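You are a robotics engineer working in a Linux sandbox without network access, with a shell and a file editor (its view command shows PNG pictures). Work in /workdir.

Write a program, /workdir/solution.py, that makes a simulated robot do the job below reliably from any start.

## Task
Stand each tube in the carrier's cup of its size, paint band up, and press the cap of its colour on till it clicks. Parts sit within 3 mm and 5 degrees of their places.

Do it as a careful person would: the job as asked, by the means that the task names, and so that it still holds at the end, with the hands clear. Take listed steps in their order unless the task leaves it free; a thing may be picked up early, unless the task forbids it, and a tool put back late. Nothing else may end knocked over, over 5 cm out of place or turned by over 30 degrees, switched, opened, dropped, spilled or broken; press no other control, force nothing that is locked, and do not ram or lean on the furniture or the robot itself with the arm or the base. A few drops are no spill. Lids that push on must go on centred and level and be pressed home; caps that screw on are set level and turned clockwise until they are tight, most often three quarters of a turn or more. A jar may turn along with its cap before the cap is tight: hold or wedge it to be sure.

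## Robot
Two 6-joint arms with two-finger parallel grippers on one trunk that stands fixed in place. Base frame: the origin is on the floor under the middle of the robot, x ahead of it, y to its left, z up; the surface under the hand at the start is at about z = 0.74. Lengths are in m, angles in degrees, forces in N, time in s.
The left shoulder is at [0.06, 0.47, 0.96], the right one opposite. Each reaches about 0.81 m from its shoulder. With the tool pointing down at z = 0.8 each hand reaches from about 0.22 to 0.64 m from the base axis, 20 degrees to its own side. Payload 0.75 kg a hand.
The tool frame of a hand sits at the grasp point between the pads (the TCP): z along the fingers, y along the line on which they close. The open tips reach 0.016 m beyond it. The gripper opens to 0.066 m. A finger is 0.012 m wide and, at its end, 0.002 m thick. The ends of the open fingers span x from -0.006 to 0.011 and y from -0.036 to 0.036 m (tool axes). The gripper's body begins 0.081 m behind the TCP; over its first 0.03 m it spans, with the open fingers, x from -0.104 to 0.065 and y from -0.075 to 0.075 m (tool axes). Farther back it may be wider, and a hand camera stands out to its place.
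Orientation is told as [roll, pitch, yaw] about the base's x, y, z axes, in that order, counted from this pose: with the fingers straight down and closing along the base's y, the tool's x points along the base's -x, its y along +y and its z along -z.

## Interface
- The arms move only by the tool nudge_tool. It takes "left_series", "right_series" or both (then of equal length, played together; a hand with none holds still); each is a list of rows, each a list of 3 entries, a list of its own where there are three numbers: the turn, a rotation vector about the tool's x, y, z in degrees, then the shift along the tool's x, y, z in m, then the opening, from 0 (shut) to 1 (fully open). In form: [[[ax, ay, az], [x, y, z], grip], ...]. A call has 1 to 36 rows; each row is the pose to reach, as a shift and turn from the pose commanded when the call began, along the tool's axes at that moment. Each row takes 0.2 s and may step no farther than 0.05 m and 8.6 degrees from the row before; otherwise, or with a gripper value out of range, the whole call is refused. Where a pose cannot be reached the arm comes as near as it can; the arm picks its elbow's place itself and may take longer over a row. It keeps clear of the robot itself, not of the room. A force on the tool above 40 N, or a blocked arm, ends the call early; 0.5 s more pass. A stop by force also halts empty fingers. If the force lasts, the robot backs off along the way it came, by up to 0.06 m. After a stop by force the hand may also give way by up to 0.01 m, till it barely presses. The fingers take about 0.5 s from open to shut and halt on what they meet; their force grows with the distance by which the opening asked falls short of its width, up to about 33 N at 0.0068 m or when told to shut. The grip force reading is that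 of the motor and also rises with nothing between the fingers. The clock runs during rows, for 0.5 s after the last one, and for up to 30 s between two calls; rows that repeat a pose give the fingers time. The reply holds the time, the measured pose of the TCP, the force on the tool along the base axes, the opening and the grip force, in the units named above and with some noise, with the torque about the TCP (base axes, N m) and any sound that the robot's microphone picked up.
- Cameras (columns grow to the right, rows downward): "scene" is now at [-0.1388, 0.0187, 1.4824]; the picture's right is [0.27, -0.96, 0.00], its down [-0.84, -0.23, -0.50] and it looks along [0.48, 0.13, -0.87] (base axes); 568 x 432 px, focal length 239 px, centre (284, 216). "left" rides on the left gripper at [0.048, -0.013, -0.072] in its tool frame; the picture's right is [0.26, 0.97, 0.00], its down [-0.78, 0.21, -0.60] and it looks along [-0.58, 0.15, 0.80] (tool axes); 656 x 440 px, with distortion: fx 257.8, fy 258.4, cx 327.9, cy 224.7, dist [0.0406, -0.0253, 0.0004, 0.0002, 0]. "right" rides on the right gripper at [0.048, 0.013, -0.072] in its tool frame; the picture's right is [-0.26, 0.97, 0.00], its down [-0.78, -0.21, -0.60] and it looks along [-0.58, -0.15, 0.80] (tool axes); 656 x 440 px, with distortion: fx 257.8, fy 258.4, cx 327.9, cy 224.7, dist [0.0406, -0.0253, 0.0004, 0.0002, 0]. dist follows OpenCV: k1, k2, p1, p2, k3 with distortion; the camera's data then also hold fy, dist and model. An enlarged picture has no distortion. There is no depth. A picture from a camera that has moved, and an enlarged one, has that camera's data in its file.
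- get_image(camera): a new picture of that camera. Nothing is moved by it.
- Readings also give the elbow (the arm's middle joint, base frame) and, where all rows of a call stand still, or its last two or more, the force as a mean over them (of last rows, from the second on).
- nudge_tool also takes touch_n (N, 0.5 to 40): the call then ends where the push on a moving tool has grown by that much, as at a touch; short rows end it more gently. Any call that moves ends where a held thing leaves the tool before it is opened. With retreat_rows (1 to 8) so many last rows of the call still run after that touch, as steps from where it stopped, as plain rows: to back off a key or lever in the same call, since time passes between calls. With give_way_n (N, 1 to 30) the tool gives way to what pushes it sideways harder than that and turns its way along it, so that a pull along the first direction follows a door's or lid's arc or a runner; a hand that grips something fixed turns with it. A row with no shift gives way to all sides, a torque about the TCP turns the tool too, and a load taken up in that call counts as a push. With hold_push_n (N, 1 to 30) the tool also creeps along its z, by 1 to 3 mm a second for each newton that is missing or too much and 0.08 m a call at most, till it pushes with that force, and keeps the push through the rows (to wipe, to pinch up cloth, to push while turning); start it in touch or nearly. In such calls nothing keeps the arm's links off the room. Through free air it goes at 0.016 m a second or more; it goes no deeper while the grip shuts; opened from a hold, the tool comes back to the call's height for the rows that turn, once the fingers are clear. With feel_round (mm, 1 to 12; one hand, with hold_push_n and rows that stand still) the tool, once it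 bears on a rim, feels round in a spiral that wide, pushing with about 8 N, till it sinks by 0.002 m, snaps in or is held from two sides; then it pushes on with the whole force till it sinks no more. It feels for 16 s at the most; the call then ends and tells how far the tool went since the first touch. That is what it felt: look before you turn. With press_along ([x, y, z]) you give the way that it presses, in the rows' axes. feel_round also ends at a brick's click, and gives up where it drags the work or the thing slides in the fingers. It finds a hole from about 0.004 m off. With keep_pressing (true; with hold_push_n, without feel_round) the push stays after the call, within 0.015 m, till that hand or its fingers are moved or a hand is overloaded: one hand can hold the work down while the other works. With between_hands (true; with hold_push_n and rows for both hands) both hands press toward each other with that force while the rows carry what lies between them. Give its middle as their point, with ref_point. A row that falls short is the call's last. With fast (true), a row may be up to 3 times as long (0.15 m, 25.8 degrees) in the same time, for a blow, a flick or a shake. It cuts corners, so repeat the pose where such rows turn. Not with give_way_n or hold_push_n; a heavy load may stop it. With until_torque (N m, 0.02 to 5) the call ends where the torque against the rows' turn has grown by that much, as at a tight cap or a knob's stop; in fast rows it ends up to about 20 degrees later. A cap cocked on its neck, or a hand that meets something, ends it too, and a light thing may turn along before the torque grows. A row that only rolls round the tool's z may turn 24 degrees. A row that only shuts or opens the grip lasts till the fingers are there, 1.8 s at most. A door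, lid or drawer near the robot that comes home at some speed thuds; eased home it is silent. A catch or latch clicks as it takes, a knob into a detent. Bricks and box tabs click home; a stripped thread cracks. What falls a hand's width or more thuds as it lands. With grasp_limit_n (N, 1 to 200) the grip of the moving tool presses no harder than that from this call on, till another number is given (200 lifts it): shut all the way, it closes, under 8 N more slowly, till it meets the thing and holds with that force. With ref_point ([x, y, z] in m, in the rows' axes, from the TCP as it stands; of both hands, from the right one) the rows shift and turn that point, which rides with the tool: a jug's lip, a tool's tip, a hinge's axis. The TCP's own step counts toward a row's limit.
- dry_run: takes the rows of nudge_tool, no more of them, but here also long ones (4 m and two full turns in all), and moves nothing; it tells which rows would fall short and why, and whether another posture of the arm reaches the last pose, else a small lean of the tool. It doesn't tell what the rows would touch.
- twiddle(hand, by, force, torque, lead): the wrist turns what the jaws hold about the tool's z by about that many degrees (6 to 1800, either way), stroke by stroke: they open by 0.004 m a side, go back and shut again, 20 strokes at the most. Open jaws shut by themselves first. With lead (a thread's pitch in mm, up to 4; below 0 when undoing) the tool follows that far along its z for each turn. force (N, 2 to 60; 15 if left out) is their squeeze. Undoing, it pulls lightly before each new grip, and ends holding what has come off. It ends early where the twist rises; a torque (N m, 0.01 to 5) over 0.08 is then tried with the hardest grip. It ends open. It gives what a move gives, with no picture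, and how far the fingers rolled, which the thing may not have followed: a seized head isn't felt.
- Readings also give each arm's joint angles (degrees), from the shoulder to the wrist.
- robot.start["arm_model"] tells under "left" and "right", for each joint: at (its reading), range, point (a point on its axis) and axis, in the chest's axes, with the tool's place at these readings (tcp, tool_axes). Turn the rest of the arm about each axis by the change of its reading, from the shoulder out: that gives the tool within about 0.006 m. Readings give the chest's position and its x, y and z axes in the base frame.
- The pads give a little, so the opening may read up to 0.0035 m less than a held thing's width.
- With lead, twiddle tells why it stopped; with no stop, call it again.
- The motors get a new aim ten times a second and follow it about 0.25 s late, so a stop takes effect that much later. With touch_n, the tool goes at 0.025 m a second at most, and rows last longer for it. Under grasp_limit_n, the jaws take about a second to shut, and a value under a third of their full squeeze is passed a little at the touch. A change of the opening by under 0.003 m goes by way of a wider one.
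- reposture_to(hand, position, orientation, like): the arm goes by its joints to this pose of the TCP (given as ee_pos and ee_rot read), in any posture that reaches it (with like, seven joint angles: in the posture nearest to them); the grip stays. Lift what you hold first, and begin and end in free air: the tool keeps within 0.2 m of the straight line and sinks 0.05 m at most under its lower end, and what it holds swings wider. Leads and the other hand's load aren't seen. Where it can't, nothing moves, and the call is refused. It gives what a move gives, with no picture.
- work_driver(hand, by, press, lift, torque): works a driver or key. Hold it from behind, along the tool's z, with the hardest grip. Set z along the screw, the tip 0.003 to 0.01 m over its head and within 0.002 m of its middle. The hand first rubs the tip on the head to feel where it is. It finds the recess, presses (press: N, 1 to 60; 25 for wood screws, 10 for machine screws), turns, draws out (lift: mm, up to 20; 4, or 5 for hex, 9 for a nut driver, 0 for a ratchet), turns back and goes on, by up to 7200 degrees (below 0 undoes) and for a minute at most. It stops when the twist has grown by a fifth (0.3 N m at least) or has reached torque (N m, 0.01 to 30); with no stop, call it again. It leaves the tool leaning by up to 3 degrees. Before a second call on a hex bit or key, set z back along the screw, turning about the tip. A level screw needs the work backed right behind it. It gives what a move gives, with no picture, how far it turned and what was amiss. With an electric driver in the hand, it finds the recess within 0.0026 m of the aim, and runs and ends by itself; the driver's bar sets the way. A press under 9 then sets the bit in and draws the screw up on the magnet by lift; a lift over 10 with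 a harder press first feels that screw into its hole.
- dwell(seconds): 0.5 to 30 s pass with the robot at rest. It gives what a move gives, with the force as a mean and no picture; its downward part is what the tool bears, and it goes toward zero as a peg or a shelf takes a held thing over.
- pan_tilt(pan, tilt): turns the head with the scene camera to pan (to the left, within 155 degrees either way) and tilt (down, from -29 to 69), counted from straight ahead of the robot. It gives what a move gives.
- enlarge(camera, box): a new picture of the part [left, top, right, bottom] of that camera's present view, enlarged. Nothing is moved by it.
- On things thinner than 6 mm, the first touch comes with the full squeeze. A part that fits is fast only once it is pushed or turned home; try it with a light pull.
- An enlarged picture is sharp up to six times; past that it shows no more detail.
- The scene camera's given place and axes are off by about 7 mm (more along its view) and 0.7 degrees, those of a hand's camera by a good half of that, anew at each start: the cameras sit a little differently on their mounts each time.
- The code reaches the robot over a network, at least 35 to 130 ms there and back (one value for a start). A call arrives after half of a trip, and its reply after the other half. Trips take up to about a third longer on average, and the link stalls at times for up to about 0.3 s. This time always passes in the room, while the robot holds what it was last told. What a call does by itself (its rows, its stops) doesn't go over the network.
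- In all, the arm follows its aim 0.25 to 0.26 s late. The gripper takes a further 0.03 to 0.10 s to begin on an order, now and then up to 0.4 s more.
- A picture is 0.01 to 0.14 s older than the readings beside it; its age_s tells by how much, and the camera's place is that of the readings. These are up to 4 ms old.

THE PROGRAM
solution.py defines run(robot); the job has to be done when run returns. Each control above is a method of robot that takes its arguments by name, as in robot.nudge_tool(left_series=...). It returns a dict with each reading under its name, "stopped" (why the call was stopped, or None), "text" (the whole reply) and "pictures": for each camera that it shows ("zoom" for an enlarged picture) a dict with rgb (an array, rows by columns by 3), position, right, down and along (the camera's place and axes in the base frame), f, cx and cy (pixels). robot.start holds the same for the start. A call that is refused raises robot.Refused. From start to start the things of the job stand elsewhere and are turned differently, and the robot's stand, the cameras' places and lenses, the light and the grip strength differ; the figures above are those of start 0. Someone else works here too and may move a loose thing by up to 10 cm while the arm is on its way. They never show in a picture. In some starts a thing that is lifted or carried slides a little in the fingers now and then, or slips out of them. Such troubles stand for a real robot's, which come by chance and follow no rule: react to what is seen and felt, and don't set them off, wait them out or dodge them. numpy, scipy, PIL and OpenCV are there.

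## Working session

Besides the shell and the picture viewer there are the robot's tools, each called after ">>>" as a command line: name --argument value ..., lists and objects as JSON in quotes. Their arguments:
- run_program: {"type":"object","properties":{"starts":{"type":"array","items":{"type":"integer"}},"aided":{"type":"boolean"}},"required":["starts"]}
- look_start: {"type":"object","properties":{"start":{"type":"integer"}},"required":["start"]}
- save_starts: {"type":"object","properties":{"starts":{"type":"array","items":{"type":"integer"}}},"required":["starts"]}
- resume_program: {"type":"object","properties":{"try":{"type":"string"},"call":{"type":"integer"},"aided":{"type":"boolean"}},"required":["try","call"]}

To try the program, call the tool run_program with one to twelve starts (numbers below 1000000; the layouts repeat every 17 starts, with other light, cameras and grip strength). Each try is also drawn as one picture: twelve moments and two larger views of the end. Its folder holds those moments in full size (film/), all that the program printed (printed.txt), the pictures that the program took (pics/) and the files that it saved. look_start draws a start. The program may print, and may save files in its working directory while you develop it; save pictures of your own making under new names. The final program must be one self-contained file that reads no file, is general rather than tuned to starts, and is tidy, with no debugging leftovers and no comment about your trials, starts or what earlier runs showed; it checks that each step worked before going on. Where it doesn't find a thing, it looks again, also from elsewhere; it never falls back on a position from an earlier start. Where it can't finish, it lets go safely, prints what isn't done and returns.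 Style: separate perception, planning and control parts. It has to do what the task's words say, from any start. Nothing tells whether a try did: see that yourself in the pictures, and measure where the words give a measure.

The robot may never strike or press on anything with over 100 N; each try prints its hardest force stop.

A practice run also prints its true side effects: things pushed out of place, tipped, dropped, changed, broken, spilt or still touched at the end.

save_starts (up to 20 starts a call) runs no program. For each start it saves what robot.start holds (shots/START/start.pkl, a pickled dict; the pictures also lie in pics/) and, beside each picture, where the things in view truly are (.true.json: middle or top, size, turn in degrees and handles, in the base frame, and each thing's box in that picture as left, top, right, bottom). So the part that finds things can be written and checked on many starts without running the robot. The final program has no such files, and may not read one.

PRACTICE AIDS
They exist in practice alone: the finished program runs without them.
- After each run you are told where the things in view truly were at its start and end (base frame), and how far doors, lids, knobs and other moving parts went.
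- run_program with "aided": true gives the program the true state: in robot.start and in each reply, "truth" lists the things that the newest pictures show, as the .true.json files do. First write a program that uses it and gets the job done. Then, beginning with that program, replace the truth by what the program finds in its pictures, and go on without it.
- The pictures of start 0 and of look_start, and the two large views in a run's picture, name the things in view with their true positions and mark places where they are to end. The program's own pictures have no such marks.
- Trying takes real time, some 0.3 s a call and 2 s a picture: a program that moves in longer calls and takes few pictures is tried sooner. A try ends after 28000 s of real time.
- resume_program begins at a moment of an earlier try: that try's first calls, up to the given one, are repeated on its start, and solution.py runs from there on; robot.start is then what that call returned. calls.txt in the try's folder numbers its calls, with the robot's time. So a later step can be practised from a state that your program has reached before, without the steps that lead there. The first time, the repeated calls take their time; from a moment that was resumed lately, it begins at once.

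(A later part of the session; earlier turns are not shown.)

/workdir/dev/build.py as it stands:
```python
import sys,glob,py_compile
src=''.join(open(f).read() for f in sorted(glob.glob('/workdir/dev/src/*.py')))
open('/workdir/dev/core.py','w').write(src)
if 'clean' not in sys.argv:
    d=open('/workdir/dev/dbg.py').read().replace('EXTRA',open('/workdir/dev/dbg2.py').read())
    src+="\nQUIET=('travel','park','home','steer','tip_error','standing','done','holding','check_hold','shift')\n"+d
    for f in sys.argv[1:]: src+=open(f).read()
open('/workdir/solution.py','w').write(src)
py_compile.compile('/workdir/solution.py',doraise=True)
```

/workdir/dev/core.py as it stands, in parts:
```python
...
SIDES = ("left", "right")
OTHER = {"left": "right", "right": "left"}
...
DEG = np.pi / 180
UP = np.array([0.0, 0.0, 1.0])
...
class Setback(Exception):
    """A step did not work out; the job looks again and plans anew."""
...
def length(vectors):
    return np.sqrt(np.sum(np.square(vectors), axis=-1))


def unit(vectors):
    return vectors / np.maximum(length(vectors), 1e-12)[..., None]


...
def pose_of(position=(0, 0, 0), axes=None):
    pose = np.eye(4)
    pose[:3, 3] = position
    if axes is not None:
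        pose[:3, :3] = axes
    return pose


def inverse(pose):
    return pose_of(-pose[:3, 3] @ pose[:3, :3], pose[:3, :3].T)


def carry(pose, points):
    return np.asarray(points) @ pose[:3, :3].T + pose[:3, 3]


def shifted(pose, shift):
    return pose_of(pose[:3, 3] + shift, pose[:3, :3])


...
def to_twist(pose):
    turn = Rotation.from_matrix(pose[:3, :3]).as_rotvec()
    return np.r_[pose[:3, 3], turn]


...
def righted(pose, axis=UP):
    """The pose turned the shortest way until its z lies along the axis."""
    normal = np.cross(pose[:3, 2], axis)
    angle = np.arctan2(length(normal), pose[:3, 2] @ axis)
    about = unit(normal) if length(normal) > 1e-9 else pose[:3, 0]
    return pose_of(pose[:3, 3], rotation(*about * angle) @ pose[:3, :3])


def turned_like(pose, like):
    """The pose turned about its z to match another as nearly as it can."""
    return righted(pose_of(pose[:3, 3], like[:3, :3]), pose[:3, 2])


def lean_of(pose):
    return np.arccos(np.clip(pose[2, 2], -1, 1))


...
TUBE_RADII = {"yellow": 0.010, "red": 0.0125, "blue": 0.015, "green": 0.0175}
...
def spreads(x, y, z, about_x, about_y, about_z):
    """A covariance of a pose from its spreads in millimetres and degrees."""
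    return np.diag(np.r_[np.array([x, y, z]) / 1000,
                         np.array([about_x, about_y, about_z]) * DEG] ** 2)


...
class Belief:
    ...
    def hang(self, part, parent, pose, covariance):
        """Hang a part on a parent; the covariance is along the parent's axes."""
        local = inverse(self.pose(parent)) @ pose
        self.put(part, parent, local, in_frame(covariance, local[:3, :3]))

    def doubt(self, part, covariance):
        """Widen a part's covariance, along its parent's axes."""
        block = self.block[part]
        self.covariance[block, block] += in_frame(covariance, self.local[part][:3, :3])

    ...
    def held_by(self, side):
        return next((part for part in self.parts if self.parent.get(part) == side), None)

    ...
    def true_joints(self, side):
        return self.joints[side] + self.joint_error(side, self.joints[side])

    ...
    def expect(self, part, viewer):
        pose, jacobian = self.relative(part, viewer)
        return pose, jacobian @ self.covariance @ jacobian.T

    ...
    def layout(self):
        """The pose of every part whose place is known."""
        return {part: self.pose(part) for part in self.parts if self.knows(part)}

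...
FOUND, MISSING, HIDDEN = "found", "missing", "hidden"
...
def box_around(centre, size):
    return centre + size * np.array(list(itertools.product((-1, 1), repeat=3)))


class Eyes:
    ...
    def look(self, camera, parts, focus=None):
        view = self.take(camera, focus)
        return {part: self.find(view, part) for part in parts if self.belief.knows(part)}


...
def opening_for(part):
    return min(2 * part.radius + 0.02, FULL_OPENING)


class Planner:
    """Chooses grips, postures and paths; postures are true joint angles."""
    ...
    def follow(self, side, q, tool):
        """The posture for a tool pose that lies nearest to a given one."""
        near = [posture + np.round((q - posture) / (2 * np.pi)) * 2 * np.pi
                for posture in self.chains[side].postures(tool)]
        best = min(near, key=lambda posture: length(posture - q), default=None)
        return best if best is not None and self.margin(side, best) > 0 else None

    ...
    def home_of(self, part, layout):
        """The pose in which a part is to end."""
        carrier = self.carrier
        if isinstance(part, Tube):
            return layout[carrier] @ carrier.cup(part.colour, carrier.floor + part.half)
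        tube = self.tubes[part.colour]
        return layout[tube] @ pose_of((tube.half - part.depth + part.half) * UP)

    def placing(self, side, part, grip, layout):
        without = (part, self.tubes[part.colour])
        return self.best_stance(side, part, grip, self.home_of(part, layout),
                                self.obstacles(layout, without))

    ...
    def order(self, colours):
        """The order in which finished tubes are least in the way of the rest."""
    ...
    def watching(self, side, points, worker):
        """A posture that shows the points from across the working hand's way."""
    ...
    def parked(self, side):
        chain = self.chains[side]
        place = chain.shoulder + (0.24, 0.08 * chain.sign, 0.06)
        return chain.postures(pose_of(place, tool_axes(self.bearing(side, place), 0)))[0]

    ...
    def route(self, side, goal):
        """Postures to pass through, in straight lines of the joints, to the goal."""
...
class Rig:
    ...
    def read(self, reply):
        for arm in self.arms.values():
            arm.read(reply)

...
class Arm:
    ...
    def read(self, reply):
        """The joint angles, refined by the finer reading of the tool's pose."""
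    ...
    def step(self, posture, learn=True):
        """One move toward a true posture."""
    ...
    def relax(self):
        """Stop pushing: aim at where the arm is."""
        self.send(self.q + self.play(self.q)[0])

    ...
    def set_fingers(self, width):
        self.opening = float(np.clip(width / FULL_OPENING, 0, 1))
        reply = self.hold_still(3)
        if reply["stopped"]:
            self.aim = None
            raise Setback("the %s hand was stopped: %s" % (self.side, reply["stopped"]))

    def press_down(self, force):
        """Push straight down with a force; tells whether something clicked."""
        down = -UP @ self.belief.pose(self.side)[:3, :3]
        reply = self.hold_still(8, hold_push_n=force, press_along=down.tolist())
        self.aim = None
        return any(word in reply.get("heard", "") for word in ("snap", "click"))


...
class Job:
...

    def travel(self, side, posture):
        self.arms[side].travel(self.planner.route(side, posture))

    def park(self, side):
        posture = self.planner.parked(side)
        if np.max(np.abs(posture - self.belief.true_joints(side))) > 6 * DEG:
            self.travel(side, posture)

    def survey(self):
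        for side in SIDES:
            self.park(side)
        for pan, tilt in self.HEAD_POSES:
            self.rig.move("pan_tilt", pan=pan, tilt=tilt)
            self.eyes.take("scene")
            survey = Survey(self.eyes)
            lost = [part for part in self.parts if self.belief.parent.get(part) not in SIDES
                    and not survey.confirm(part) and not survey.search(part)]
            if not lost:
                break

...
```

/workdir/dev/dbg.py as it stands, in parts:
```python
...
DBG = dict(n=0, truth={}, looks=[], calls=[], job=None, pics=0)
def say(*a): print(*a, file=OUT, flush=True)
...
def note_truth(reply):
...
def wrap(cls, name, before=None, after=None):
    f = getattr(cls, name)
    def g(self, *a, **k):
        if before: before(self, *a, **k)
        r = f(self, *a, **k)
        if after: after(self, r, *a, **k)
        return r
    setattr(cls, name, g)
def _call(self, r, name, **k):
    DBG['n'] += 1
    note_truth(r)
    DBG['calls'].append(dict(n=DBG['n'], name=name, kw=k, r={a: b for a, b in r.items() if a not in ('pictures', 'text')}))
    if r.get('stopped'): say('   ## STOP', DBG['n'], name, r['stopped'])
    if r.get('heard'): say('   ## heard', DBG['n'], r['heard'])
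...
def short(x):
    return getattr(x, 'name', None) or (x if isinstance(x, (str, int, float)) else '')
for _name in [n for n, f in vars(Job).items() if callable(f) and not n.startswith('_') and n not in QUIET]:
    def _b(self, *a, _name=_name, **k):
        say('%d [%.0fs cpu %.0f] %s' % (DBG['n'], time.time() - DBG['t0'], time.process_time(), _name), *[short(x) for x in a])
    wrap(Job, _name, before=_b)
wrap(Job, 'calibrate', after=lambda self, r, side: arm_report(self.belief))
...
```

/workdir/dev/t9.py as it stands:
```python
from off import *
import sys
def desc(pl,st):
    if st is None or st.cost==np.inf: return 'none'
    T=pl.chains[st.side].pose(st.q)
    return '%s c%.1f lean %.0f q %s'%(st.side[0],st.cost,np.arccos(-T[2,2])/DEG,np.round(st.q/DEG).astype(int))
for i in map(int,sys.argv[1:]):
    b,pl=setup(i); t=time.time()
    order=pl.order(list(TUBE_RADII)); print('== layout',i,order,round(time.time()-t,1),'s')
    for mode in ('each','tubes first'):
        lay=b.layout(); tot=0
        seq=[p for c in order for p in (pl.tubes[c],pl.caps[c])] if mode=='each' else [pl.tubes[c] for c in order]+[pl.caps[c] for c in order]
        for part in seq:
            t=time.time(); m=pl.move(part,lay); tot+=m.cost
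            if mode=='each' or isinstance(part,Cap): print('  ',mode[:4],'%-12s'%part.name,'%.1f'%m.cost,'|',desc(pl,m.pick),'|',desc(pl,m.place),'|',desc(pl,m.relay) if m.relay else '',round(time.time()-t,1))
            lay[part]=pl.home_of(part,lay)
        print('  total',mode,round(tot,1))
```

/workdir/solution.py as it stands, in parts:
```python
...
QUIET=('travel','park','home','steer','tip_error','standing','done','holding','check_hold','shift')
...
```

```bash
cd /workdir/dev; cp core.py /tmp/core_bg.py; (python3 t9.py 1 3 5 6 7 8 9 10 11 12 13 14 15 16 > /workdir/v/plan_all.txt 2>&1 &) ; sleep 3
cat > src/g_skills.py <<'E'


class Skills:
    """Moves guided by sight: picking a part, fitting it and letting it go."""

    SLIDE = spreads(0.5, 0.05, 0.5, 0.1, 0.8, 0.1)
    GRASP = spreads(1.5, 0.3, 1.5, 0.6, 2, 0.6)
    HOVER_GAPS = (0.022, 0.014, 0.009, 0.006, 0.0045, 0.0035, 0.0025)
    ALIGNED = {Tube: 0.0009, Cap: 0.0007}
    TRIES = 5

    def __init__(self, rig, eyes, planner):
        self.rig, self.eyes, self.planner = rig, eyes, planner
        self.arms, self.belief = rig.arms, eyes.belief

    # Moving

    def travel(self, side, posture):
        self.arms[side].travel(self.planner.route(side, posture))
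        self.allow_slide(side, 4)

    def park(self, side):
        posture = self.planner.parked(side)
        if np.max(np.abs(posture - self.belief.true_joints(side))) > 6 * DEG:
            self.travel(side, posture)

    def posture_for(self, side, tool, near):
        posture = self.planner.follow(side, near, tool)
        if posture is None or np.max(np.abs(posture - near)) > 50 * DEG:
            raise Setback("the %s arm can't reach there" % side)
        return posture

    def bring(self, side, tool):
        self.arms[side].step(self.posture_for(side, tool, self.belief.true_joints(side)))

    def shift(self, side, way):
        start, count = self.belief.pose(side), int(length(way) / 0.031) + 1
        for share in np.arange(1, count + 1) / count:
            self.bring(side, shifted(start, share * way))

    def steer(self, side, part, goal):
        """One step that takes the held part toward a pose."""
        goal = turned_like(goal, self.belief.pose(part))
        self.bring(side, goal @ inverse(self.belief.local[part]))

    def allow_slide(self, side, scale=1):
        held = self.belief.held_by(side)
        if held:
            self.belief.doubt(held, scale ** 2 * self.SLIDE)

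    def observe(self, side, parts, helpers=(), focus=None):
        """Look with the hand's camera and, enlarged, with the helping ones."""
        results = [self.eyes.look(side, parts)]
        results += [self.eyes.look(camera, parts, focus) for camera in helpers]
        for part in parts:
            if not any(result[part] == FOUND for result in results):
                raise Setback("the %s isn't where it was" % part.name)

    # Gripping

    def holds(self, side, part):
        return -0.005 < self.arms[side].width - 2 * part.radius < 0.002

    def check_hold(self, side, part):
        if not self.holds(side, part):
            raise Setback("the %s hand doesn't hold the %s" % (side, part.name))

    def grasp(self, side, part):
        """Shut the fingers, which centres the part between them."""
        self.arms[side].set_fingers(0)
        self.check_hold(side, part)
        hand = self.belief.pose(side)
        local = inverse(hand) @ self.belief.pose(part)
        local = righted(local, unit(local[:3, 2] * (1, 0, 1)))
        local[1, 3] = 0
        self.belief.hang(part, side, hand @ local, self.GRASP)

    def pick(self, part, stance):
        side = stance.side
        planned = self.belief.chains[side].pose(stance.q) @ stance.grip

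        def tool(height):
            pose = turned_like(self.belief.pose(part), planned)
            return shifted(pose @ inverse(stance.grip), height * UP)

        self.park(OTHER[side])
        self.arms[side].set_fingers(opening_for(part))
        self.travel(side, self.posture_for(side, tool(Planner.LIFT), stance.q))
        for height in (0.038, 0.014, 0):
            self.observe(side, [part])
            self.bring(side, tool(height))
        self.grasp(side, part)
        self.shift(side, Planner.LIFT * UP)
        self.check_hold(side, part)
        self.allow_slide(side, 2)
        self.observe(side, [part])

    def release(self, side, part, parent, covariance):
        self.arms[side].set_fingers(opening_for(part))
        self.belief.hang(part, parent, self.belief.pose(part), covariance)
        self.shift(side, Planner.LIFT * UP)

    # Fitting a tube into its cup or a cap onto its tube

    def mate_of(self, part):
        return self.planner.carrier if isinstance(part, Tube) else self.planner.tubes[part.colour]

    def home(self, part, gap=None):
        """The part's home, or its pose with its lower end so far above the mouth."""
        home = self.planner.home_of(part, self.belief.layout())
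        return home if gap is None else home @ pose_of((part.depth + gap) * UP)

    def offset(self, part):
        """How far the part's lower end is beside the mouth, and above it."""
        end = carry(inverse(self.home(part, 0)) @ self.belief.pose(part), -part.half * UP)
        return length(end[:2]), end[2] + part.half

    def mouth_points(self, part):
        mouth = carry(self.home(part, 0), -part.half * UP)
        return box_around(mouth, np.array([part.radius + 0.005, part.radius + 0.005, 0.02]))

    def take_places(self, side, part):
        """Carry the part over its home and call the other hand to watch.

        Returns a function that looks at the part and its mate from all sides.
        """
        other, parts = OTHER[side], [self.mate_of(part), part]
        stance = self.planner.placing(side, part, self.belief.local[part], self.belief.layout())
        if stance.cost == np.inf:
            raise Setback("the %s hand can't place the %s as it holds it" % (side, part.name))
        self.park(other)
        tool = self.belief.chains[side].pose(stance.q)
        above = shifted(tool, (part.depth + 0.035) * UP)
        self.travel(side, self.posture_for(side, above, stance.q))
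        post = self.planner.watching(other, self.mouth_points(part), stance.q)
        if post is not None:
            self.travel(other, post)
        helpers = ["scene"] if post is None else [other, "scene"]

        def watch():
            self.check_hold(side, part)
            self.allow_slide(side)
            centre = self.mouth_points(part).mean(axis=0)
            self.observe(side, parts, helpers, box_around(centre, np.array([0.04, 0.04, 0.085])))

        return watch

    def hover(self, side, part, watch):
        """Come down in steps until the part hangs just over the mouth."""
        for gap in self.HOVER_GAPS:
            self.steer(side, part, self.home(part, gap))
            watch()
            if gap <= 0.006 and self.offset(part)[0] < self.ALIGNED[type(part)]:
                return True
        return self.offset(part)[0] < 1.6 * self.ALIGNED[type(part)]

    def enter(self, side, part, watch):
        """Lower the part into or over its mate; false if it doesn't follow."""
        for gap in (-0.002, -0.006):
            self.steer(side, part, self.home(part, gap))
        self.allow_slide(side, 3)
        watch()
        beside, above = self.offset(part)
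        if beside > 0.0022 or above > -0.003:
            return False
        count = int(part.depth / 0.008) + 1
        for gap in np.linspace(-0.006, 0.002 - part.depth, count + 1)[1:]:
            self.steer(side, part, self.home(part, gap))
        self.allow_slide(side, 3)
        watch()
        return self.offset(part)[1] < 0.007 - part.depth

    def mate(self, side, part):
        watch = self.take_places(side, part)
        watch()
        for _ in range(self.TRIES):
            if self.hover(side, part, watch) and self.enter(side, part, watch):
                return watch
            self.shift(side, (0.028 - self.offset(part)[1]) * UP)
            self.allow_slide(side, 3)
            watch()
        raise Setback("the %s won't go home" % part.name)

    def stand(self, side, tube):
        self.mate(side, tube)
        self.arms[side].set_fingers(opening_for(tube))
        self.belief.hang(tube, self.planner.carrier, self.home(tube),
                         spreads(0.5, 0.5, 0.3, 0.7, 0.7, 0))
        self.shift(side, Planner.LIFT * UP)

    def press_on(self, side, cap):
        """Seat a cap and press it; tells whether it clicked."""
        self.mate(side, cap)
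        arm = self.arms[side]
        clicked = any(arm.press_down(force) for force in (12, 16, 20))
        arm.relax()
        arm.set_fingers(opening_for(cap))
        tube = self.mate_of(cap)
        self.belief.doubt(tube, spreads(0.5, 0.5, 0.3, 0.7, 0.7, 0))
        self.belief.hang(cap, tube, self.home(cap), spreads(0.2, 0.2, 0.7, 0.5, 0.5, 0))
        self.shift(side, Planner.LIFT * UP)
        return clicked
E
git mv -k src/g_job.py src/h_job.py 2>/dev/null || mv src/g_job.py src/h_job.py
python3 - <<'E'
p='/workdir/dev/src/h_job.py'; s=open(p).read()
s=s.replace('''
    def travel(self, side, posture):
        self.arms[side].travel(self.planner.route(side, posture))

    def park(self, side):
        posture = self.planner.parked(side)
        if np.max(np.abs(posture - self.belief.true_joints(side))) > 6 * DEG:
            self.travel(side, posture)
''','''        self.skills = Skills(self.rig, self.eyes, self.planner)
''')
s=s.replace("self.park(","self.skills.park(").replace("self.travel(","self.skills.travel(")
s+='''    for colour in job.planner.order(list(TUBE_RADII)):
        for part in (job.tubes[colour], job.caps[colour]):
            move = job.planner.move(part, job.belief.layout())
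            job.skills.pick(part, move.pick)
            if isinstance(part, Tube):
                job.skills.stand(move.pick.side, part)
            else:
                print(job.skills.press_on(move.pick.side, part))
    for side in SIDES:
        job.skills.park(side)
'''
open(p,'w').write(s)
p='/workdir/dev/dbg.py'; s=open(p).read()
s=s.replace("""for _name in [n for n, f in vars(Job).items() if callable(f) and not n.startswith('_') and n not in QUIET]:
    def _b(self, *a, _name=_name, **k):
        say('%d [%.0fs cpu %.0f] %s' % (DBG['n'], time.time() - DBG['t0'], time.process_time(), _name), *[short(x) for x in a])
    wrap(Job, _name, before=_b)""","""for _cls in (Job, Skills):
  for _name in [n for n, f in vars(_cls).items() if callable(f) and not isinstance(f, staticmethod) and not n.startswith('_') and n not in QUIET]:
    def _b(self, *a, _name=_name, **k):
        say('%d [%.0fs cpu %.0f] %s' % (DBG['n'], time.time() - DBG['t0'], time.process_time(), _name), *[short(x) for x in a])
    wrap(_cls, _name, before=_b)
def _observed(self, r, side, parts, helpers=(), focus=None):
    if len(parts) == 2 and self.belief.parent.get(parts[1]) == side:
        part = parts[1]; b = self.belief
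        end = carry(b.pose(part), -part.half * UP) - carry(self.home(part, 0), -part.half * UP)
        sd = np.sqrt(np.diag(b.expect(part, parts[0])[1]))[:3] * 1000
        say('   => offset', end * 1000, 'sd', sd, 'lean %.1f' % (lean_of(b.pose(part)) / DEG), 'local', b.local[part][:3, 3] * 1000, 'slant %.1f' % (np.arccos(-b.local[part][2, 2]) / DEG), 'F', DBG['force'][side], 'w %.1f' % (self.arms[side].width * 1000))
wrap(Skills, 'observe', after=_observed)
def _brought(self, r, side, tool):
    now = self.belief.pose(side)
    say('      step', DBG['n'], 'miss', (now[:3, 3] - tool[:3, 3]) * 1000, 'turn', tool[:3, :3] @ to_twist(inverse(tool) @ now)[3:] / DEG, 'F', DBG['force'][side])
wrap(Skills, 'bring', after=_brought)""")
s=s.replace("    note_truth(r)\n    DBG['calls']","    note_truth(r)\n    DBG['force'] = {s: r[s + '_contact_force'] for s in SIDES if s + '_contact_force' in r} or DBG.get('force')\n    DBG['calls']")
open(p,'w').write(s)
p='/workdir/dev/build.py'; s=open(p).read()
s=s.replace("'travel','park','home','steer','tip_error','standing','done','holding','check_hold','shift'","'travel','park','home','steer','posture_for','bring','allow_slide','observe','holds','check_hold','shift','mate_of','offset','mouth_points'")
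open(p,'w').write(s)
E
python3 build.py; sleep 200; cat /workdir/v/plan_all.txt | grep -E "==|total"
```

```text
== layout 1 ['green', 'blue', 'red', 'yellow'] 12.4 s
  total each 11.2
  total tubes first 14.3
== layout 3 ['yellow', 'red', 'blue', 'green'] 10.4 s
  total each 13.7
  total tubes first 18.0
== layout 5 ['green', 'blue', 'red', 'yellow'] 12.2 s
  total each 12.0
  total tubes first 12.3
== layout 6 ['green', 'blue', 'yellow', 'red'] 16.9 s
  total each 11.2
  total tubes first 11.4
== layout 7 ['yellow', 'red', 'blue', 'green'] 12.4 s
  total each 10.5
  total tubes first 12.5
== layout 8 ['yellow', 'red', 'blue', 'green'] 8.0 s
  total each 16.7
  total tubes first 18.8
== layout 9 ['yellow', 'red', 'blue', 'green'] 10.8 s
  total each 13.7
  total tubes first 14.7
== layout 10 ['yellow', 'blue', 'red', 'green'] 7.1 s
  total each 23.1
  total tubes first 24.0
== layout 11 ['yellow', 'red', 'blue', 'green'] 5.7 s
  total each 33.9
  total tubes first inf
== layout 12 ['red', 'yellow', 'blue', 'green'] 17.1 s
  total each 13.7
  total tubes first 13.4
== layout 13 ['green', 'blue', 'red', 'yellow'] 11.2 s
```

>>> run_program --starts '[0]' --aided true

```text
start 0: the program crashed; ended at 206 s after 199 calls; force stops 0; side effects: none; picture: runs/014_start0/film.png
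truly, at the start (base frame, m): tube carrier middle [0.391, 0.06, 0.763], turned -93.0 degrees; yellow banded tube middle [0.34, 0.392, 0.766], turned -90.0 degrees; red banded tube middle [0.34, 0.264, 0.77], turned -90.0 degrees; blue banded tube middle [0.34, 0.456, 0.773], turned -90.0 degrees; green banded tube middle [0.34, 0.328, 0.777], turned -90.0 degrees; end cap middle [0.335, -0.129, 0.75], turned 92.0 degrees; end cap middle [0.383, -0.328, 0.75], turned 136.0 degrees; end cap middle [0.283, -0.054, 0.75], turned -11.0 degrees; end cap middle [0.533, -0.067, 0.75], turned 142.0 degrees
truly, at the end (base frame, m): tube carrier middle [0.391, 0.06, 0.763], turned -93.0 degrees; yellow banded tube middle [0.34, 0.392, 0.766], turned -90.0 degrees; red banded tube middle [0.399, 0.1, 0.813], turned -132.0 degrees; blue banded tube middle [0.34, 0.456, 0.773], turned -90.0 degrees; green banded tube middle [0.34, 0.328, 0.777], turned -90.0 degrees; end cap middle [0.335, -0.129, 0.75], turned 92.0 degrees; end cap middle [0.375, -0.266, 0.75], turned 144.0 degrees; end cap middle [0.283, -0.054, 0.75], turned -11.0 degrees; end cap middle [0.533, -0.067, 0.75], turned 142.0 degrees; supply carton middle [0.745, -0.41, 0.79], turned -94.0 degrees
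Traceback (most recent call last):
  File "solution.py", line 1856, in run
    _run(robot)
    ~~~~^^^^^^^
  File "solution.py", line 1726, in run
    job.skills.pick(part, move.pick)
    ~~~~~~~~~~~~~~~^^^^^^^^^^^^^^^^^
  File "solution.py", line 1773, in g
    r = f(self, *a, **k)
  File "solution.py", line 1552, in pick
    self.observe(side, [part])
    ~~~~~~~~~~~~^^^^^^^^^^^^^^
  File "solution.py", line 1773, in g
    r = f(self, *a, **k)
  File "solution.py", line 1519, in observe
    raise Setback("the %s isn't where it was" % part.name)
<run_path>.Setback: the red cap isn't where it was
```

```bash
cd /workdir/runs/014_start0; cut -c1-190 out.txt | head -230
```

```text
0 [0s cpu 0] survey
   search carrier True [401.18  57.84 740.02] err [ 4.19 -1.84  0.02] tilt 0/0.1
     12 scene carrier found n 489 share 0.98 sur 1.5 innov [-0.17  0.    0.02] err [ 6.76 -1.57  0.03] tilt 0/0.1
   search yellow cap True [ 339.45 -131.42  750.49] err [ 4.45 -2.42  0.49] tilt 0/0.0
     13 scene yellow cap found n 60 share 0.77 sur 0.2 innov [ 0.14 -0.03 -0.1 ] err [ 4.38 -2.44  0.48] tilt 0/0.1
   search red cap True [ 388.45 -331.9   750.48] err [ 5.45 -3.9   0.48] tilt 0/0.0
     15 scene red cap found n 67 share 0.85 sur 0.3 innov [ 0.29 -0.18 -0.43] err [ 5.66 -4.14  0.46] tilt 0/0.0
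   search blue cap True [287.4  -57.22 750.49] err [ 4.4  -3.22  0.49] tilt 0/0.0
     12 scene blue cap found n 76 share 0.96 sur 0.1 innov [ 0.05  0.01 -0.09] err [ 4.37 -3.23  0.48] tilt 0/0.0
   search green cap True [542.77 -69.77 750.5 ] err [ 9.77 -2.77  0.5 ] tilt 0/0.0
     12 scene green cap found n 83 share 0.93 sur 0.2 innov [-0.    0.02 -0.14] err [ 9.87 -2.78  0.5 ] tilt 0/0.1
   search yellow tube True [346.52 392.01 764.37] err [ 6.52  0.01 -1.63] tilt 90/90.5
     18 scene yellow tube found n 188 share 0.86 sur 0.5 innov [ 2.18  1.82 -3.34] err [ 6.71  0.27 -2.14] tilt 90/90.7
   search red tube True [352.05 266.02 760.  ] err [ 12.05   2.02 -10.  ] tilt 90/89.4
     16 scene red tube found n 204 share 0.89 sur 0.4 innov [ 0.73  0.4  -1.07] err [ 12.4    2.26 -10.64] tilt 90/89.3
   search blue tube True [348.53 458.75 767.89] err [ 8.53  2.75 -5.11] tilt 90/89.2
     18 scene blue tube found n 220 share 0.90 sur 0.4 innov [ 0.29  0.29 -0.45] err [ 8.73  2.99 -5.49] tilt 90/89.1
   search green tube True [349.97 330.11 769.56] err [ 9.97  2.11 -7.44] tilt 90/89.5
     16 scene green tube found n 236 share 0.87 sur 0.2 innov [ 0.2   0.14 -0.3 ] err [10.02  2.15 -7.52] tilt 90/89.5
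21 [18s cpu 6] note_rack
21 [18s cpu 6] calibrate left
     26 left carrier found n 177 share 0.83 sur 1.6 innov [-10.55   1.04 -11.23] err [ 6.19 -2.39  0.09] tilt 0/0.2
     26 left blue cap found n 27 share 1.00 sur 0.4 innov [ 0.35 -0.17 -0.31] err [ 4.26 -3.83  0.46] tilt 0/0.0
     26 left green cap found n 33 share 1.00 sur 2.6 innov [-1.56 -2.25 -0.27] err [ 8.2  -3.44  0.64] tilt 0/0.1
     26 left yellow tube found n 76 share 0.92 sur 1.1 innov [ 1.4   1.64 -2.81] err [ 8.81  1.7  -5.35] tilt 90/90.7
     26 left red tube found n 161 share 0.93 sur 4.3 innov [-5.93 -2.89  7.73] err [ 7.12 -0.8  -3.  ] tilt 90/90.2
      poor 26 left blue tube share 0.96 surprise 4.9
     26 left blue tube found WIDE n 82 share 0.96 sur 1.1 innov [-0.95  1.21  1.66] err [ 8.18  4.15 -3.95] tilt 90/89.3
     26 left green tube found n 161 share 0.84 sur 3.0 innov [-2.13 -0.81  2.32] err [ 8.29  0.83 -4.93] tilt 90/89.8
     30 left carrier found n 455 share 0.90 sur 1.6 innov [-1.92 -0.85 -0.9 ] err [ 4.56 -1.85  0.06] tilt 0/0.2
     30 left yellow cap found n 60 share 0.98 sur 1.8 innov [ 1.04 -0.26 -0.84] err [ 3.65 -3.38  0.27] tilt 0/0.1
     30 left red cap found n 67 share 1.00 sur 1.3 innov [-0.9   0.06 -0.19] err [ 5.75 -4.98  0.5 ] tilt 0/0.0
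     30 left blue cap found n 76 share 0.93 sur 1.5 innov [ 0.37 -0.13 -0.85] err [ 3.22 -3.81  0.14] tilt 0/0.0
     30 left green cap found n 52 share 1.00 sur 1.0 innov [-0.39 -0.24 -0.35] err [ 7.01 -2.32  0.69] tilt 0/0.1
     30 left red tube found n 200 share 0.88 sur 3.2 innov [-1.33 -0.38  1.58] err [ 2.87 -0.41 -1.99] tilt 90/90.2
     39 left carrier found n 431 share 0.95 sur 1.8 innov [6.6  3.1  3.43] err [ 3.59 -0.71  0.27] tilt 0/0.2
     39 left yellow tube found n 189 share 0.63 sur 4.1 innov [-0.69 -2.05  4.97] err [ 3.28  1.67 -3.2 ] tilt 90/90.4
     39 left red tube found n 202 share 0.86 sur 1.4 innov [-0.09 -0.22 -0.28] err [ 3.04 -0.3  -1.75] tilt 90/90.2
      poor 39 left blue tube share 0.60 surprise 5.7
     39 left blue tube found WIDE n 195 share 0.67 sur 1.3 innov [ 6.6   2.93 -3.51] err [ 6.33  3.86 -5.43] tilt 90/89.1
     39 left green tube found n 222 share 0.74 sur 2.0 innov [-0.65 -0.48  1.09] err [ 3.07  0.54 -2.31] tilt 90/90.2
     52 left carrier found n 291 share 0.86 sur 1.1 innov [ 1.67 -0.08 -0.11] err [ 4.06 -1.13  0.34] tilt 0/0.2
     52 left red cap found n 40 share 0.62 sur 0.5 innov [ 0.07 -0.12 -0.96] err [ 5.9  -4.08  0.56] tilt 0/0.0
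     52 left green cap found n 83 share 0.96 sur 2.0 innov [-0.38 -0.73 -0.92] err [ 7.03 -1.38  0.59] tilt 0/0.2
     52 left red tube found n 200 share 0.73 sur 3.4 innov [-0.84 -0.08  1.35] err [ 3.29 -0.57 -0.92] tilt 90/90.2
     52 left green tube found n 165 share 0.88 sur 2.8 innov [-0.21 -0.45  0.77] err [ 3.17 -0.04 -0.9 ] tilt 90/90.1
     61 left carrier found n 293 share 0.85 sur 1.1 innov [ 1.71 -0.62  1.09] err [ 4.72 -1.14  0.41] tilt 0/0.1
     61 left green cap found n 84 share 1.00 sur 2.5 innov [-0.37 -0.25 -0.97] err [ 7.5  -1.56  0.56] tilt 0/0.2
     61 left yellow tube found n 61 share 0.72 sur 2.0 innov [-1.01  0.03  0.77] err [ 3.65  0.44 -0.77] tilt 90/90.3
     61 left red tube found n 200 share 0.92 sur 0.7 innov [ 0.01 -0.1   0.09] err [ 4.05 -0.59 -0.83] tilt 90/90.1
     61 left green tube found n 204 share 0.83 sur 0.9 innov [-0.1  -0.06  0.17] err [ 3.89 -0.11 -0.73] tilt 90/90.2
   left off [-0.38  0.17 -0.44  0.89 -0.31  2.82] sd [0.2  0.26 0.28 0.12 0.13 0.42] flex [ 0.   -0.02 -0.05  0.05  0.05  0.  ]
      mount [ 0.79 -1.94 -8.07 -0.04  0.07 -0.14] sd [0.53 0.51 0.8  0.09 0.25 0.32]
   right off [0. 0. 0. 0. 0. 0.] sd [0.7 0.8 0.8 1.5 1.5 2.5] flex [0. 0. 0. 0. 0. 0.]
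      mount [0. 0. 0. 0. 0. 0.] sd [4.  4.  4.  0.4 0.4 0.4]
63 [42s cpu 7] calibrate right
     68 right carrier found n 271 share 0.95 sur 1.9 innov [-2.83 12.3  -1.06] err [ 5.03 -1.29  0.43] tilt 0/0.1
     68 right yellow cap found n 26 share 0.88 sur 1.7 innov [-0.45 -0.55  1.27] err [ 4.49 -2.92  0.31] tilt 0/0.1
     68 right blue cap found n 38 share 1.00 sur 0.7 innov [-0.01  0.17  0.24] err [ 4.43 -3.28  0.2 ] tilt 0/0.1
     68 right green cap found n 55 share 1.00 sur 0.7 innov [ 0.03 -0.17 -0.3 ] err [ 8.05 -1.97  0.6 ] tilt 0/0.2
     72 right carrier found n 388 share 0.89 sur 1.4 innov [-2.88 -2.21 -0.37] err [ 4.83 -1.48  0.49] tilt 0/0.1
     72 right yellow cap found n 62 share 0.79 sur 1.9 innov [ 0.45  0.62 -1.06] err [ 4.12 -3.15  0.29] tilt 0/0.1
     72 right blue cap found n 34 share 1.00 sur 0.6 innov [ 0.09  0.08 -0.09] err [ 3.99 -3.53  0.18] tilt 0/0.1
     72 right green cap found n 84 share 1.00 sur 1.1 innov [-0.03 -0.07 -0.67] err [ 7.36 -2.58  0.58] tilt 0/0.2
     80 right carrier found n 331 share 0.79 sur 2.2 innov [-2.19  3.28  3.67] err [ 3.79 -1.78  0.54] tilt 0/0.1
     80 right yellow cap found n 44 share 0.61 sur 1.0 innov [ 0.46 -0.05 -0.47] err [ 2.61 -3.51  0.21] tilt 0/0.1
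     80 right blue cap found n 75 share 0.87 sur 1.3 innov [ 0.02  0.86 -0.57] err [ 2.46 -3.68  0.21] tilt 0/0.0
     80 right green cap found n 83 share 0.94 sur 2.2 innov [-0.44  0.65  0.59] err [ 5.16 -3.16  0.68] tilt 0/0.3
     80 right red tube found n 135 share 0.90 sur 1.6 innov [ 0.11 -0.03  0.92] err [ 2.87 -1.04 -0.51] tilt 90/90.1
     80 right blue tube found n 106 share 0.70 sur 1.2 innov [-1.01 -0.56 -0.3 ] err [ 7.92  3.65 -3.96] tilt 90/89.1
     80 right green tube found n 106 share 0.89 sur 0.6 innov [0.15 0.06 0.06] err [ 2.9  -0.61 -0.42] tilt 90/90.1
     91 right carrier found n 344 share 0.86 sur 2.4 innov [-1.8   3.92  2.91] err [ 1.71 -2.52  0.6 ] tilt 0/0.1
     91 right yellow cap found n 60 share 0.73 sur 0.5 innov [ 0.3  -0.1  -0.04] err [ 0.39 -3.86  0.1 ] tilt 0/0.1
     91 right red cap found n 37 share 0.78 sur 1.1 innov [-0.94 -0.18  0.59] err [-0.15 -5.55  0.34] tilt 0/0.1
     91 right blue cap found n 42 share 0.95 sur 1.4 innov [-0.16  0.01 -0.25] err [ 0.01 -4.09  0.17] tilt 0/0.0
     91 right green cap found n 84 share 1.00 sur 0.8 innov [ 0.01 -0.02 -0.3 ] err [ 2.99 -4.11  0.64] tilt 0/0.3
      poor 91 right red tube share 0.52 surprise 0.8
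     91 right red tube found WIDE n 45 share 0.67 sur 0.7 innov [2.8  5.04 0.02] err [ 4.8   3.59 -0.34] tilt 90/90.1
     100 right carrier found n 455 share 0.95 sur 1.8 innov [1.57 0.09 1.8 ] err [ 1.39 -2.51  0.65] tilt 0/0.1
     100 right yellow cap found n 60 share 0.98 sur 2.4 innov [ 0.28  0.72 -0.94] err [-0.18 -3.9   0.14] tilt 0/0.1
     100 right green cap found n 84 share 0.94 sur 1.7 innov [-0.11 -0.15 -0.69] err [ 2.85 -3.79  0.61] tilt 0/0.4
     100 right yellow tube found n 88 share 0.66 sur 0.1 innov [-0.01 -0.01 -0.01] err [ 2.23 -0.36 -0.17] tilt 90/90.2
     100 right red tube found n 204 share 0.75 sur 3.1 innov [-2.9  -4.27  0.18] err [ 1.83 -0.2  -0.15] tilt 90/90.2
     100 right blue tube found n 220 share 0.59 sur 2.7 innov [-2.29 -1.48  0.03] err [ 5.91  2.87 -3.21] tilt 90/89.2
     100 right green tube found n 232 share 0.89 sur 1.7 innov [ 0.13  0.04 -0.43] err [ 1.85 -0.62 -0.18] tilt 90/90.2
   left off [-0.04  0.05 -0.38  0.87 -0.36  2.82] sd [0.12 0.25 0.27 0.12 0.13 0.42] flex [ 0.   -0.01  0.    0.11  0.01  0.  ]
      mount [ 0.77 -1.28 -9.13 -0.03  0.1  -0.14] sd [0.52 0.47 0.69 0.09 0.25 0.32]
   right off [ 0.31  0.17 -0.03 -2.07  0.82  0.16] sd [0.1  0.33 0.35 0.13 0.12 0.42] flex [ 0.   -0.05  0.04  0.19  0.    0.  ]
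      mount [ 0.56 -0.16 -5.21  0.12  0.07  0.1 ] sd [0.53 0.48 0.67 0.09 0.25 0.32]
104 [86s cpu 26] pick red tube 
     109 left red tube found n 200 share 0.93 sur 1.3 innov [ 0.12 -1.32  0.76] err [ 2.07 -0.05 -0.18] tilt 90/90.1
      step 110 miss [-0.09 -1.    0.36] turn [-0.18 -0.16  0.21] F [0.5, -0.4, 0.7]
     112 left red tube found n 181 share 0.92 sur 1.1 innov [ 0.05 -0.44  0.05] err [ 2.03 -0.1  -0.18] tilt 90/90.1
      step 113 miss [-0.06  0.59  0.19] turn [0.29 0.3  0.08] F [1.3, -0.9, 1.4]
     115 left red tube found n 171 share 0.91 sur 0.6 innov [-0.08  0.17  0.08] err [ 1.95 -0.01 -0.14] tilt 90/90.1
      step 116 miss [ 0.78  0.28 -0.01] turn [ 0.01 -0.02 -0.02] F [1.1, -0.2, 1.8]
116 [98s cpu 27] grasp left red tube
      step 118 miss [-1.14 -0.38 -1.04] turn [-0.11  0.19 -0.3 ] F [-0.5, 0.4, -4.2]
      step 119 miss [-0.73  0.63 -0.62] turn [ 0.08 -0.1  -0.03] F [-0.6, -0.6, -4.5]
     121 left red tube found n 105 share 0.96 sur 0.5 innov [-0.5   0.06  0.28] err [ 1.66 -1.4   0.19] tilt 90/89.5
121 [103s cpu 27] stand left red tube
121 [103s cpu 27] mate left red tube
121 [103s cpu 27] take_places left red tube
     131 left red tube found n 105 share 0.87 sur 1.4 innov [ 0.17 -0.64  0.35] err [ 0.62 -1.16 -0.82] tilt 1/0.2
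     132 right carrier found n 227 share 0.77 sur 2.8 innov [ 0.2  -1.63  1.45] err [ 1.37 -2.13  0.7 ] tilt 0/0.1
     132 right red tube found n 83 share 0.95 sur 1.1 innov [ 0.57 -0.21  0.12] err [ 1.12 -1.37 -0.71] tilt 1/0.4
     133 scene carrier found n 303 share 0.88 sur 0.7 innov [-0.02 -0.02  0.09] err [ 1.51 -2.17  0.69] tilt 0/0.1
     133 scene red tube found n 65 share 0.99 sur 2.0 innov [-0.28 -1.55  0.76] err [ 1.09 -3.11  0.11] tilt 1/0.2
   => offset [ 0.9  -0.34 34.42] sd [0.21 0.26 0.28] lean 0.2 local [19.38 -0.24  7.49] slant 71.7 F [-0.3, -0.6, 0.5] w 23.0
133 [113s cpu 27] hover left red tube 
      step 134 miss [ 0.14  0.72 -0.96] turn [ 0.12 -0.09 -0.1 ] F [0.3, -1.0, 0.2]
     136 left red tube found n 104 share 0.91 sur 1.2 innov [-0.28  0.3  -0.2 ] err [ 0.81 -2.74 -0.34] tilt 0/0.2
     137 right carrier found n 220 share 0.72 sur 1.0 innov [-0.01 -0.33  0.22] err [ 1.72 -2.51  0.7 ] tilt 0/0.1
     137 right red tube found n 90 share 0.92 sur 1.0 innov [ 0.31 -0.11  0.29] err [ 1.17 -2.88 -0.21] tilt 0/0.1
     138 scene carrier found n 293 share 0.87 sur 0.5 innov [-0.   -0.01  0.06] err [ 1.79 -2.54  0.7 ] tilt 0/0.1
     138 scene red tube found n 64 share 0.95 sur 1.1 innov [-0.08 -0.37  0.13] err [ 1.15 -3.18 -0.07] tilt 0/0.2
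   => offset [ 0.16  0.88 20.24] sd [0.18 0.22 0.25] lean 0.2 local [19.56 -0.22  7.56] slant 71.6 F [0.7, -1.2, 0.3] w 23.0
      step 139 miss [-1.15  0.61 -1.65] turn [ 0.39  0.44 -0.15] F [-3.1, 2.2, 0.5]
     141 left red tube found n 104 share 0.81 sur 0.9 innov [-0.2   0.04  0.07] err [ 1.67 -3.23  0.39] tilt 1/0.3
     142 right carrier found n 214 share 0.76 sur 1.5 innov [ 0.2  -0.22  0.12] err [ 1.82 -2.58  0.7 ] tilt 0/0.1
     142 right red tube found n 100 share 0.87 sur 0.8 innov [ 0.16  0.26 -0.35] err [ 1.75 -3.28  0.35] tilt 1/0.4
     143 scene carrier found n 291 share 0.87 sur 0.4 innov [ 0.01 -0.01  0.04] err [ 1.86 -2.6   0.7 ] tilt 0/0.1
     143 scene red tube found n 64 share 0.97 sur 1.2 innov [-0.09 -0.3   0.03] err [ 1.73 -2.5   0.4 ] tilt 1/0.4
   => offset [-0.82  0.38 12.72] sd [0.17 0.2  0.23] lean 0.4 local [19.52 -0.26  7.55] slant 71.6 F [-1.4, 2.2, 0.9] w 23.0
      step 144 miss [-0.73  0.74 -0.16] turn [ 0.14  0.36 -0.  ] F [-1.4, 2.1, -0.1]
     146 left red tube found n 104 share 0.82 sur 1.9 innov [ 0.12 -0.35  0.11] err [ 1.37 -2.69  0.65] tilt 1/0.3
     147 right carrier found n 213 share 0.75 sur 0.9 innov [ 0.08 -0.15  0.08] err [ 1.88 -2.62  0.7 ] tilt 0/0.1
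     147 right red tube found n 103 share 0.88 sur 0.9 innov [0.14 0.07 0.06] err [ 1.46 -2.75  0.79] tilt 1/0.4
     148 scene carrier found n 289 share 0.87 sur 0.4 innov [ 0.01 -0.    0.03] err [ 1.91 -2.62  0.69] tilt 0/0.1
     148 scene red tube found n 64 share 0.92 sur 0.7 innov [-0.02 -0.13 -0.01] err [ 1.47 -2.85 -0.2 ] tilt 1/0.5
   => offset [-1.16  0.26  8.13] sd [0.16 0.18 0.22] lean 0.5 local [19.34 -0.33  7.81] slant 71.5 F [-1.3, 2.7, 1.1] w 23.0
      step 149 miss [ 0.61  0.46 -0.32] turn [-0.1  -0.13  0.31] F [-2.1, 2.5, 0.6]
     151 left red tube found n 105 share 0.89 sur 3.9 innov [-0.59  0.92 -0.29] err [ 1.38 -2.76  0.08] tilt 0/0.3
     152 right carrier found n 192 share 0.72 sur 0.7 innov [-0.04 -0.13  0.03] err [ 1.94 -2.65  0.7 ] tilt 0/0.1
     152 right red tube found n 104 share 0.89 sur 1.6 innov [ 0.62  0.   -0.25] err [ 1.9  -3.01  0.2 ] tilt 0/0.3
     153 scene carrier found n 285 share 0.87 sur 0.4 innov [ 0.01 -0.    0.02] err [ 1.97 -2.66  0.69] tilt 0/0.1
     153 scene red tube found n 63 share 0.92 sur 0.6 innov [-0.02  0.01  0.05] err [ 1.89 -2.96  0.25] tilt 0/0.3
   => offset [1.06 0.09 5.58] sd [0.15 0.18 0.22] lean 0.3 local [19.56 -0.19  7.5 ] slant 71.6 F [-1.8, 1.9, 0.3] w 23.0
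      step 154 miss [ 0.91  0.8  -1.27] turn [-0.03  0.05  0.33] F [-1.5, 2.4, 0.6]
     156 left red tube found n 104 share 0.88 sur 1.4 innov [-0.33  0.4   0.13] err [ 2.11 -2.96 -0.03] tilt 1/0.1
     157 right carrier found n 192 share 0.75 sur 1.9 innov [-0.23 -0.13 -0.01] err [ 1.98 -2.67  0.7 ] tilt 0/0.1
     157 right red tube found n 103 share 0.90 sur 1.2 innov [ 0.11  0.07 -0.49] err [ 1.21 -3.   -0.23] tilt 1/0.2
     158 scene carrier found n 284 share 0.87 sur 0.3 innov [ 0.01 -0.    0.02] err [ 2.   -2.67  0.7 ] tilt 0/0.1
     158 scene red tube found n 62 share 0.97 sur 1.4 innov [ 0.01 -0.35  0.19] err [ 1.25 -3.25 -0.07] tilt 1/0.1
   => offset [0.89 0.72 3.25] sd [0.15 0.17 0.21] lean 0.1 local [19.43 -0.16  7.35] slant 71.6 F [-2.1, 0.7, -0.5] w 23.0
      step 159 miss [-0.8  -0.46 -0.9 ] turn [-0.25  0.45  0.43] F [-1.2, 1.6, 0.5]
     161 left red tube found n 104 share 0.88 sur 1.1 innov [-0.02 -0.12  0.04] err [ 1.32 -2.86 -0.12] tilt 1/0.6
     162 right carrier found n 213 share 0.76 sur 1.2 innov [-0.14 -0.07  0.  ] err [ 2.02 -2.68  0.7 ] tilt 0/0.1
     162 right red tube found n 120 share 0.92 sur 1.5 innov [ 0.13  0.18 -0.48] err [ 1.42 -2.8  -0.49] tilt 1/0.8
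     163 scene carrier found n 274 share 0.88 sur 0.3 innov [-0.    0.    0.02] err [ 2.03 -2.71  0.69] tilt 0/0.1
     163 scene red tube found n 63 share 0.87 sur 0.9 innov [-0.   -0.29  0.12] err [ 1.45 -3.01 -0.39] tilt 1/0.8
   => offset [-2.66 -0.75  0.94] sd [0.15 0.17 0.18] lean 0.8 local [19.37 -0.2   7.58] slant 71.6 F [-1.8, 1.5, -1.0] w 23.0
      step 164 miss [ 0.55 -0.09  1.04] turn [-0.25  0.04  0.15] F [-0.7, -1.2, 0.6]
     166 left red tube found n 105 share 0.81 sur 2.2 innov [-0.25  0.4  -0.51] err [ 1.96 -2.68  0.2 ] tilt 1/0.2
     167 right carrier found n 192 share 0.73 sur 0.5 innov [-0.02 -0.07  0.02] err [ 2.06 -2.74  0.7 ] tilt 0/0.1
     167 right red tube found n 104 share 0.93 sur 1.2 innov [0.31 0.03 0.1 ] err [ 2.22 -2.73  0.35] tilt 1/0.2
     168 scene carrier found n 283 share 0.88 sur 0.3 innov [0.01 0.   0.01] err [ 2.09 -2.76  0.69] tilt 0/0.1
     168 scene red tube found n 63 share 0.92 sur 1.3 innov [-0.04 -0.01  0.06] err [ 2.2  -2.67  0.41] tilt 1/0.2
   => offset [0.83 0.16 2.74] sd [0.15 0.16 0.2 ] lean 0.2 local [19.8  -0.13  7.55] slant 71.7 F [0.3, -1.0, -0.5] w 23.0
168 [138s cpu 29] enter left red tube 
      step 169 miss [0.93 0.74 0.96] turn [-0.08 -0.14 -0.08] F [-1.5, 2.3, -0.1]
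      step 170 miss [ 0.33 -0.19  0.39] turn [ 0.01 -0.21 -0.11] F [-1.4, 1.5, 0.3]
     172 left red tube found n 104 share 0.94 sur 1.0 innov [-0.03 -0.17  0.06] err [ 2.66 -2.69  0.14] tilt 1/0.5
     173 right carrier found n 198 share 0.74 sur 0.7 innov [-0.03 -0.08 -0.03] err [ 2.07 -2.76  0.69] tilt 0/0.0
     173 right red tube found n 106 share 0.95 sur 1.0 innov [-0.11  0.1   0.05] err [ 1.56 -2.61  0.19] tilt 1/0.7
     174 scene carrier found n 269 share 0.88 sur 0.3 innov [-0.   -0.    0.02] err [ 2.1  -2.76  0.69] tilt 0/0.0
     174 scene red tube found n 52 share 0.96 sur 0.6 innov [-0.   -0.22  0.06] err [ 1.57 -2.76  0.25] tilt 1/0.7
   => offset [-0.23 -0.11 -5.42] sd [0.15 0.17 0.19] lean 0.7 local [19.85 -0.27  7.52] slant 72.5 F [-1.5, 1.6, -0.3] w 23.0
      step 175 miss [ 0.25 -0.05  0.17] turn [0.14 0.03 0.12] F [0.4, -0.7, -0.7]
      step 176 miss [ 0.57  0.56 -0.01] turn [-0.2  -0.18  0.18] F [-2.9, 1.6, 1.6]
      step 177 miss [-0.37  0.34 -0.37] turn [-0.    0.03 -0.13] F [-1.0, 2.0, 1.7]
      step 178 miss [-0.1  -0.41  0.25] turn [ 0.01  0.01 -0.01] F [-2.0, 3.0, 1.0]
      step 179 miss [-0.17 -0.23 -0.52] turn [ 0.15 -0.29 -0.31] F [-1.6, 1.7, 0.1]
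     181 left carrier found n 138 share 0.88 sur 1.7 innov [-0.28  0.86 -0.73] err [ 2.18 -2.73  0.72] tilt 0/0.0
     181 left red tube found n 87 share 0.92 sur 1.3 innov [-0.51  0.67 -0.18] err [ 1.25 -2.93 -0.47] tilt 0/0.6
     182 right carrier found n 210 share 0.74 sur 0.8 innov [-0.03  0.01  0.02] err [ 2.18 -2.74  0.72] tilt 0/0.0
     182 right red tube found n 119 share 0.92 sur 1.4 innov [ 0.73 -0.53  0.31] err [ 1.93 -3.43 -0.15] tilt 0/0.5
     183 scene carrier found n 250 share 0.89 sur 0.3 innov [-0.   -0.    0.02] err [ 2.17 -2.72  0.72] tilt 0/0.0
     183 scene red tube found n 44 share 0.98 sur 0.3 innov [-0.04  0.05 -0.05] err [ 1.91 -3.38 -0.18] tilt 0/0.5
   => offset [  0.8    0.22 -34.87] sd [0.17 0.13 0.15] lean 0.5 local [20.01 -0.09  7.28] slant 73.0 F [-1.6, 0.8, -0.6] w 23.0
      step 185 miss [-0.   -0.76 -0.34] turn [ 0.07 -0.26 -0.15] F [1.9, -2.6, -3.4]
      step 186 miss [-0.55  0.09 -0.86] turn [ 0.29  0.07 -0.06] F [2.1, -2.5, -2.8]
186 [151s cpu 30] pick red cap 
   ## MOVED 197 red cap [0.383, -0.328, 0.75] -> [0.376, -0.276, 0.75] 144.0 0
      poor 199 right red cap share 0.00 surprise 0.0
      poor 199 right red cap share 0.01 surprise 2.2
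     199 right red cap missing WIDE n 68 share 0.01 sur 2.2 innov [-7.39 51.71  0.69] err [  8.54 -67.41   0.36] tilt 0/0.1
Traceback (most recent call last):
  File "solution.py", line 1856, in run
    _run(robot)
    ~~~~^^^^^^^
  File "solution.py", line 1726, in run
    job.skills.pick(part, move.pick)
    ~~~~~~~~~~~~~~~^^^^^^^^^^^^^^^^^
  File "solution.py", line 1773, in g
    r = f(self, *a, **k)
  File "solution.py", line 1552, in pick
    self.observe(side, [part])
    ~~~~~~~~~~~~^^^^^^^^^^^^^^
  File "solution.py", line 1773, in g
    r = f(self, *a, **k)
  File "solution.py", line 1519, in observe
    raise Setback("the %s isn't where it was" % part.name)
<run_path>.Setback: the red cap isn't where it was

end 199 calls 159 s
   left off [-0.01 -0.04 -0.64  0.81 -0.19  2.84] sd [0.1  0.18 0.22 0.1  0.1  0.35] flex [0.   0.02 0.01 0.32 0.13 0.  ]
      mount [ 0.69 -1.82 -8.14  0.03  0.16 -0.16] sd [0.36 0.3  0.44 0.08 0.22 0.27]
   right off [ 0.22 -0.37  0.08 -1.99  0.78  0.03] sd [0.08 0.27 0.33 0.12 0.11 0.42] flex [ 0.    0.04  0.01  0.04 -0.07  0.  ]
      mount [ 0.24 -0.58 -4.69  0.04  0.09  0.09] sd [0.52 0.45 0.58 0.09 0.25 0.32]
```

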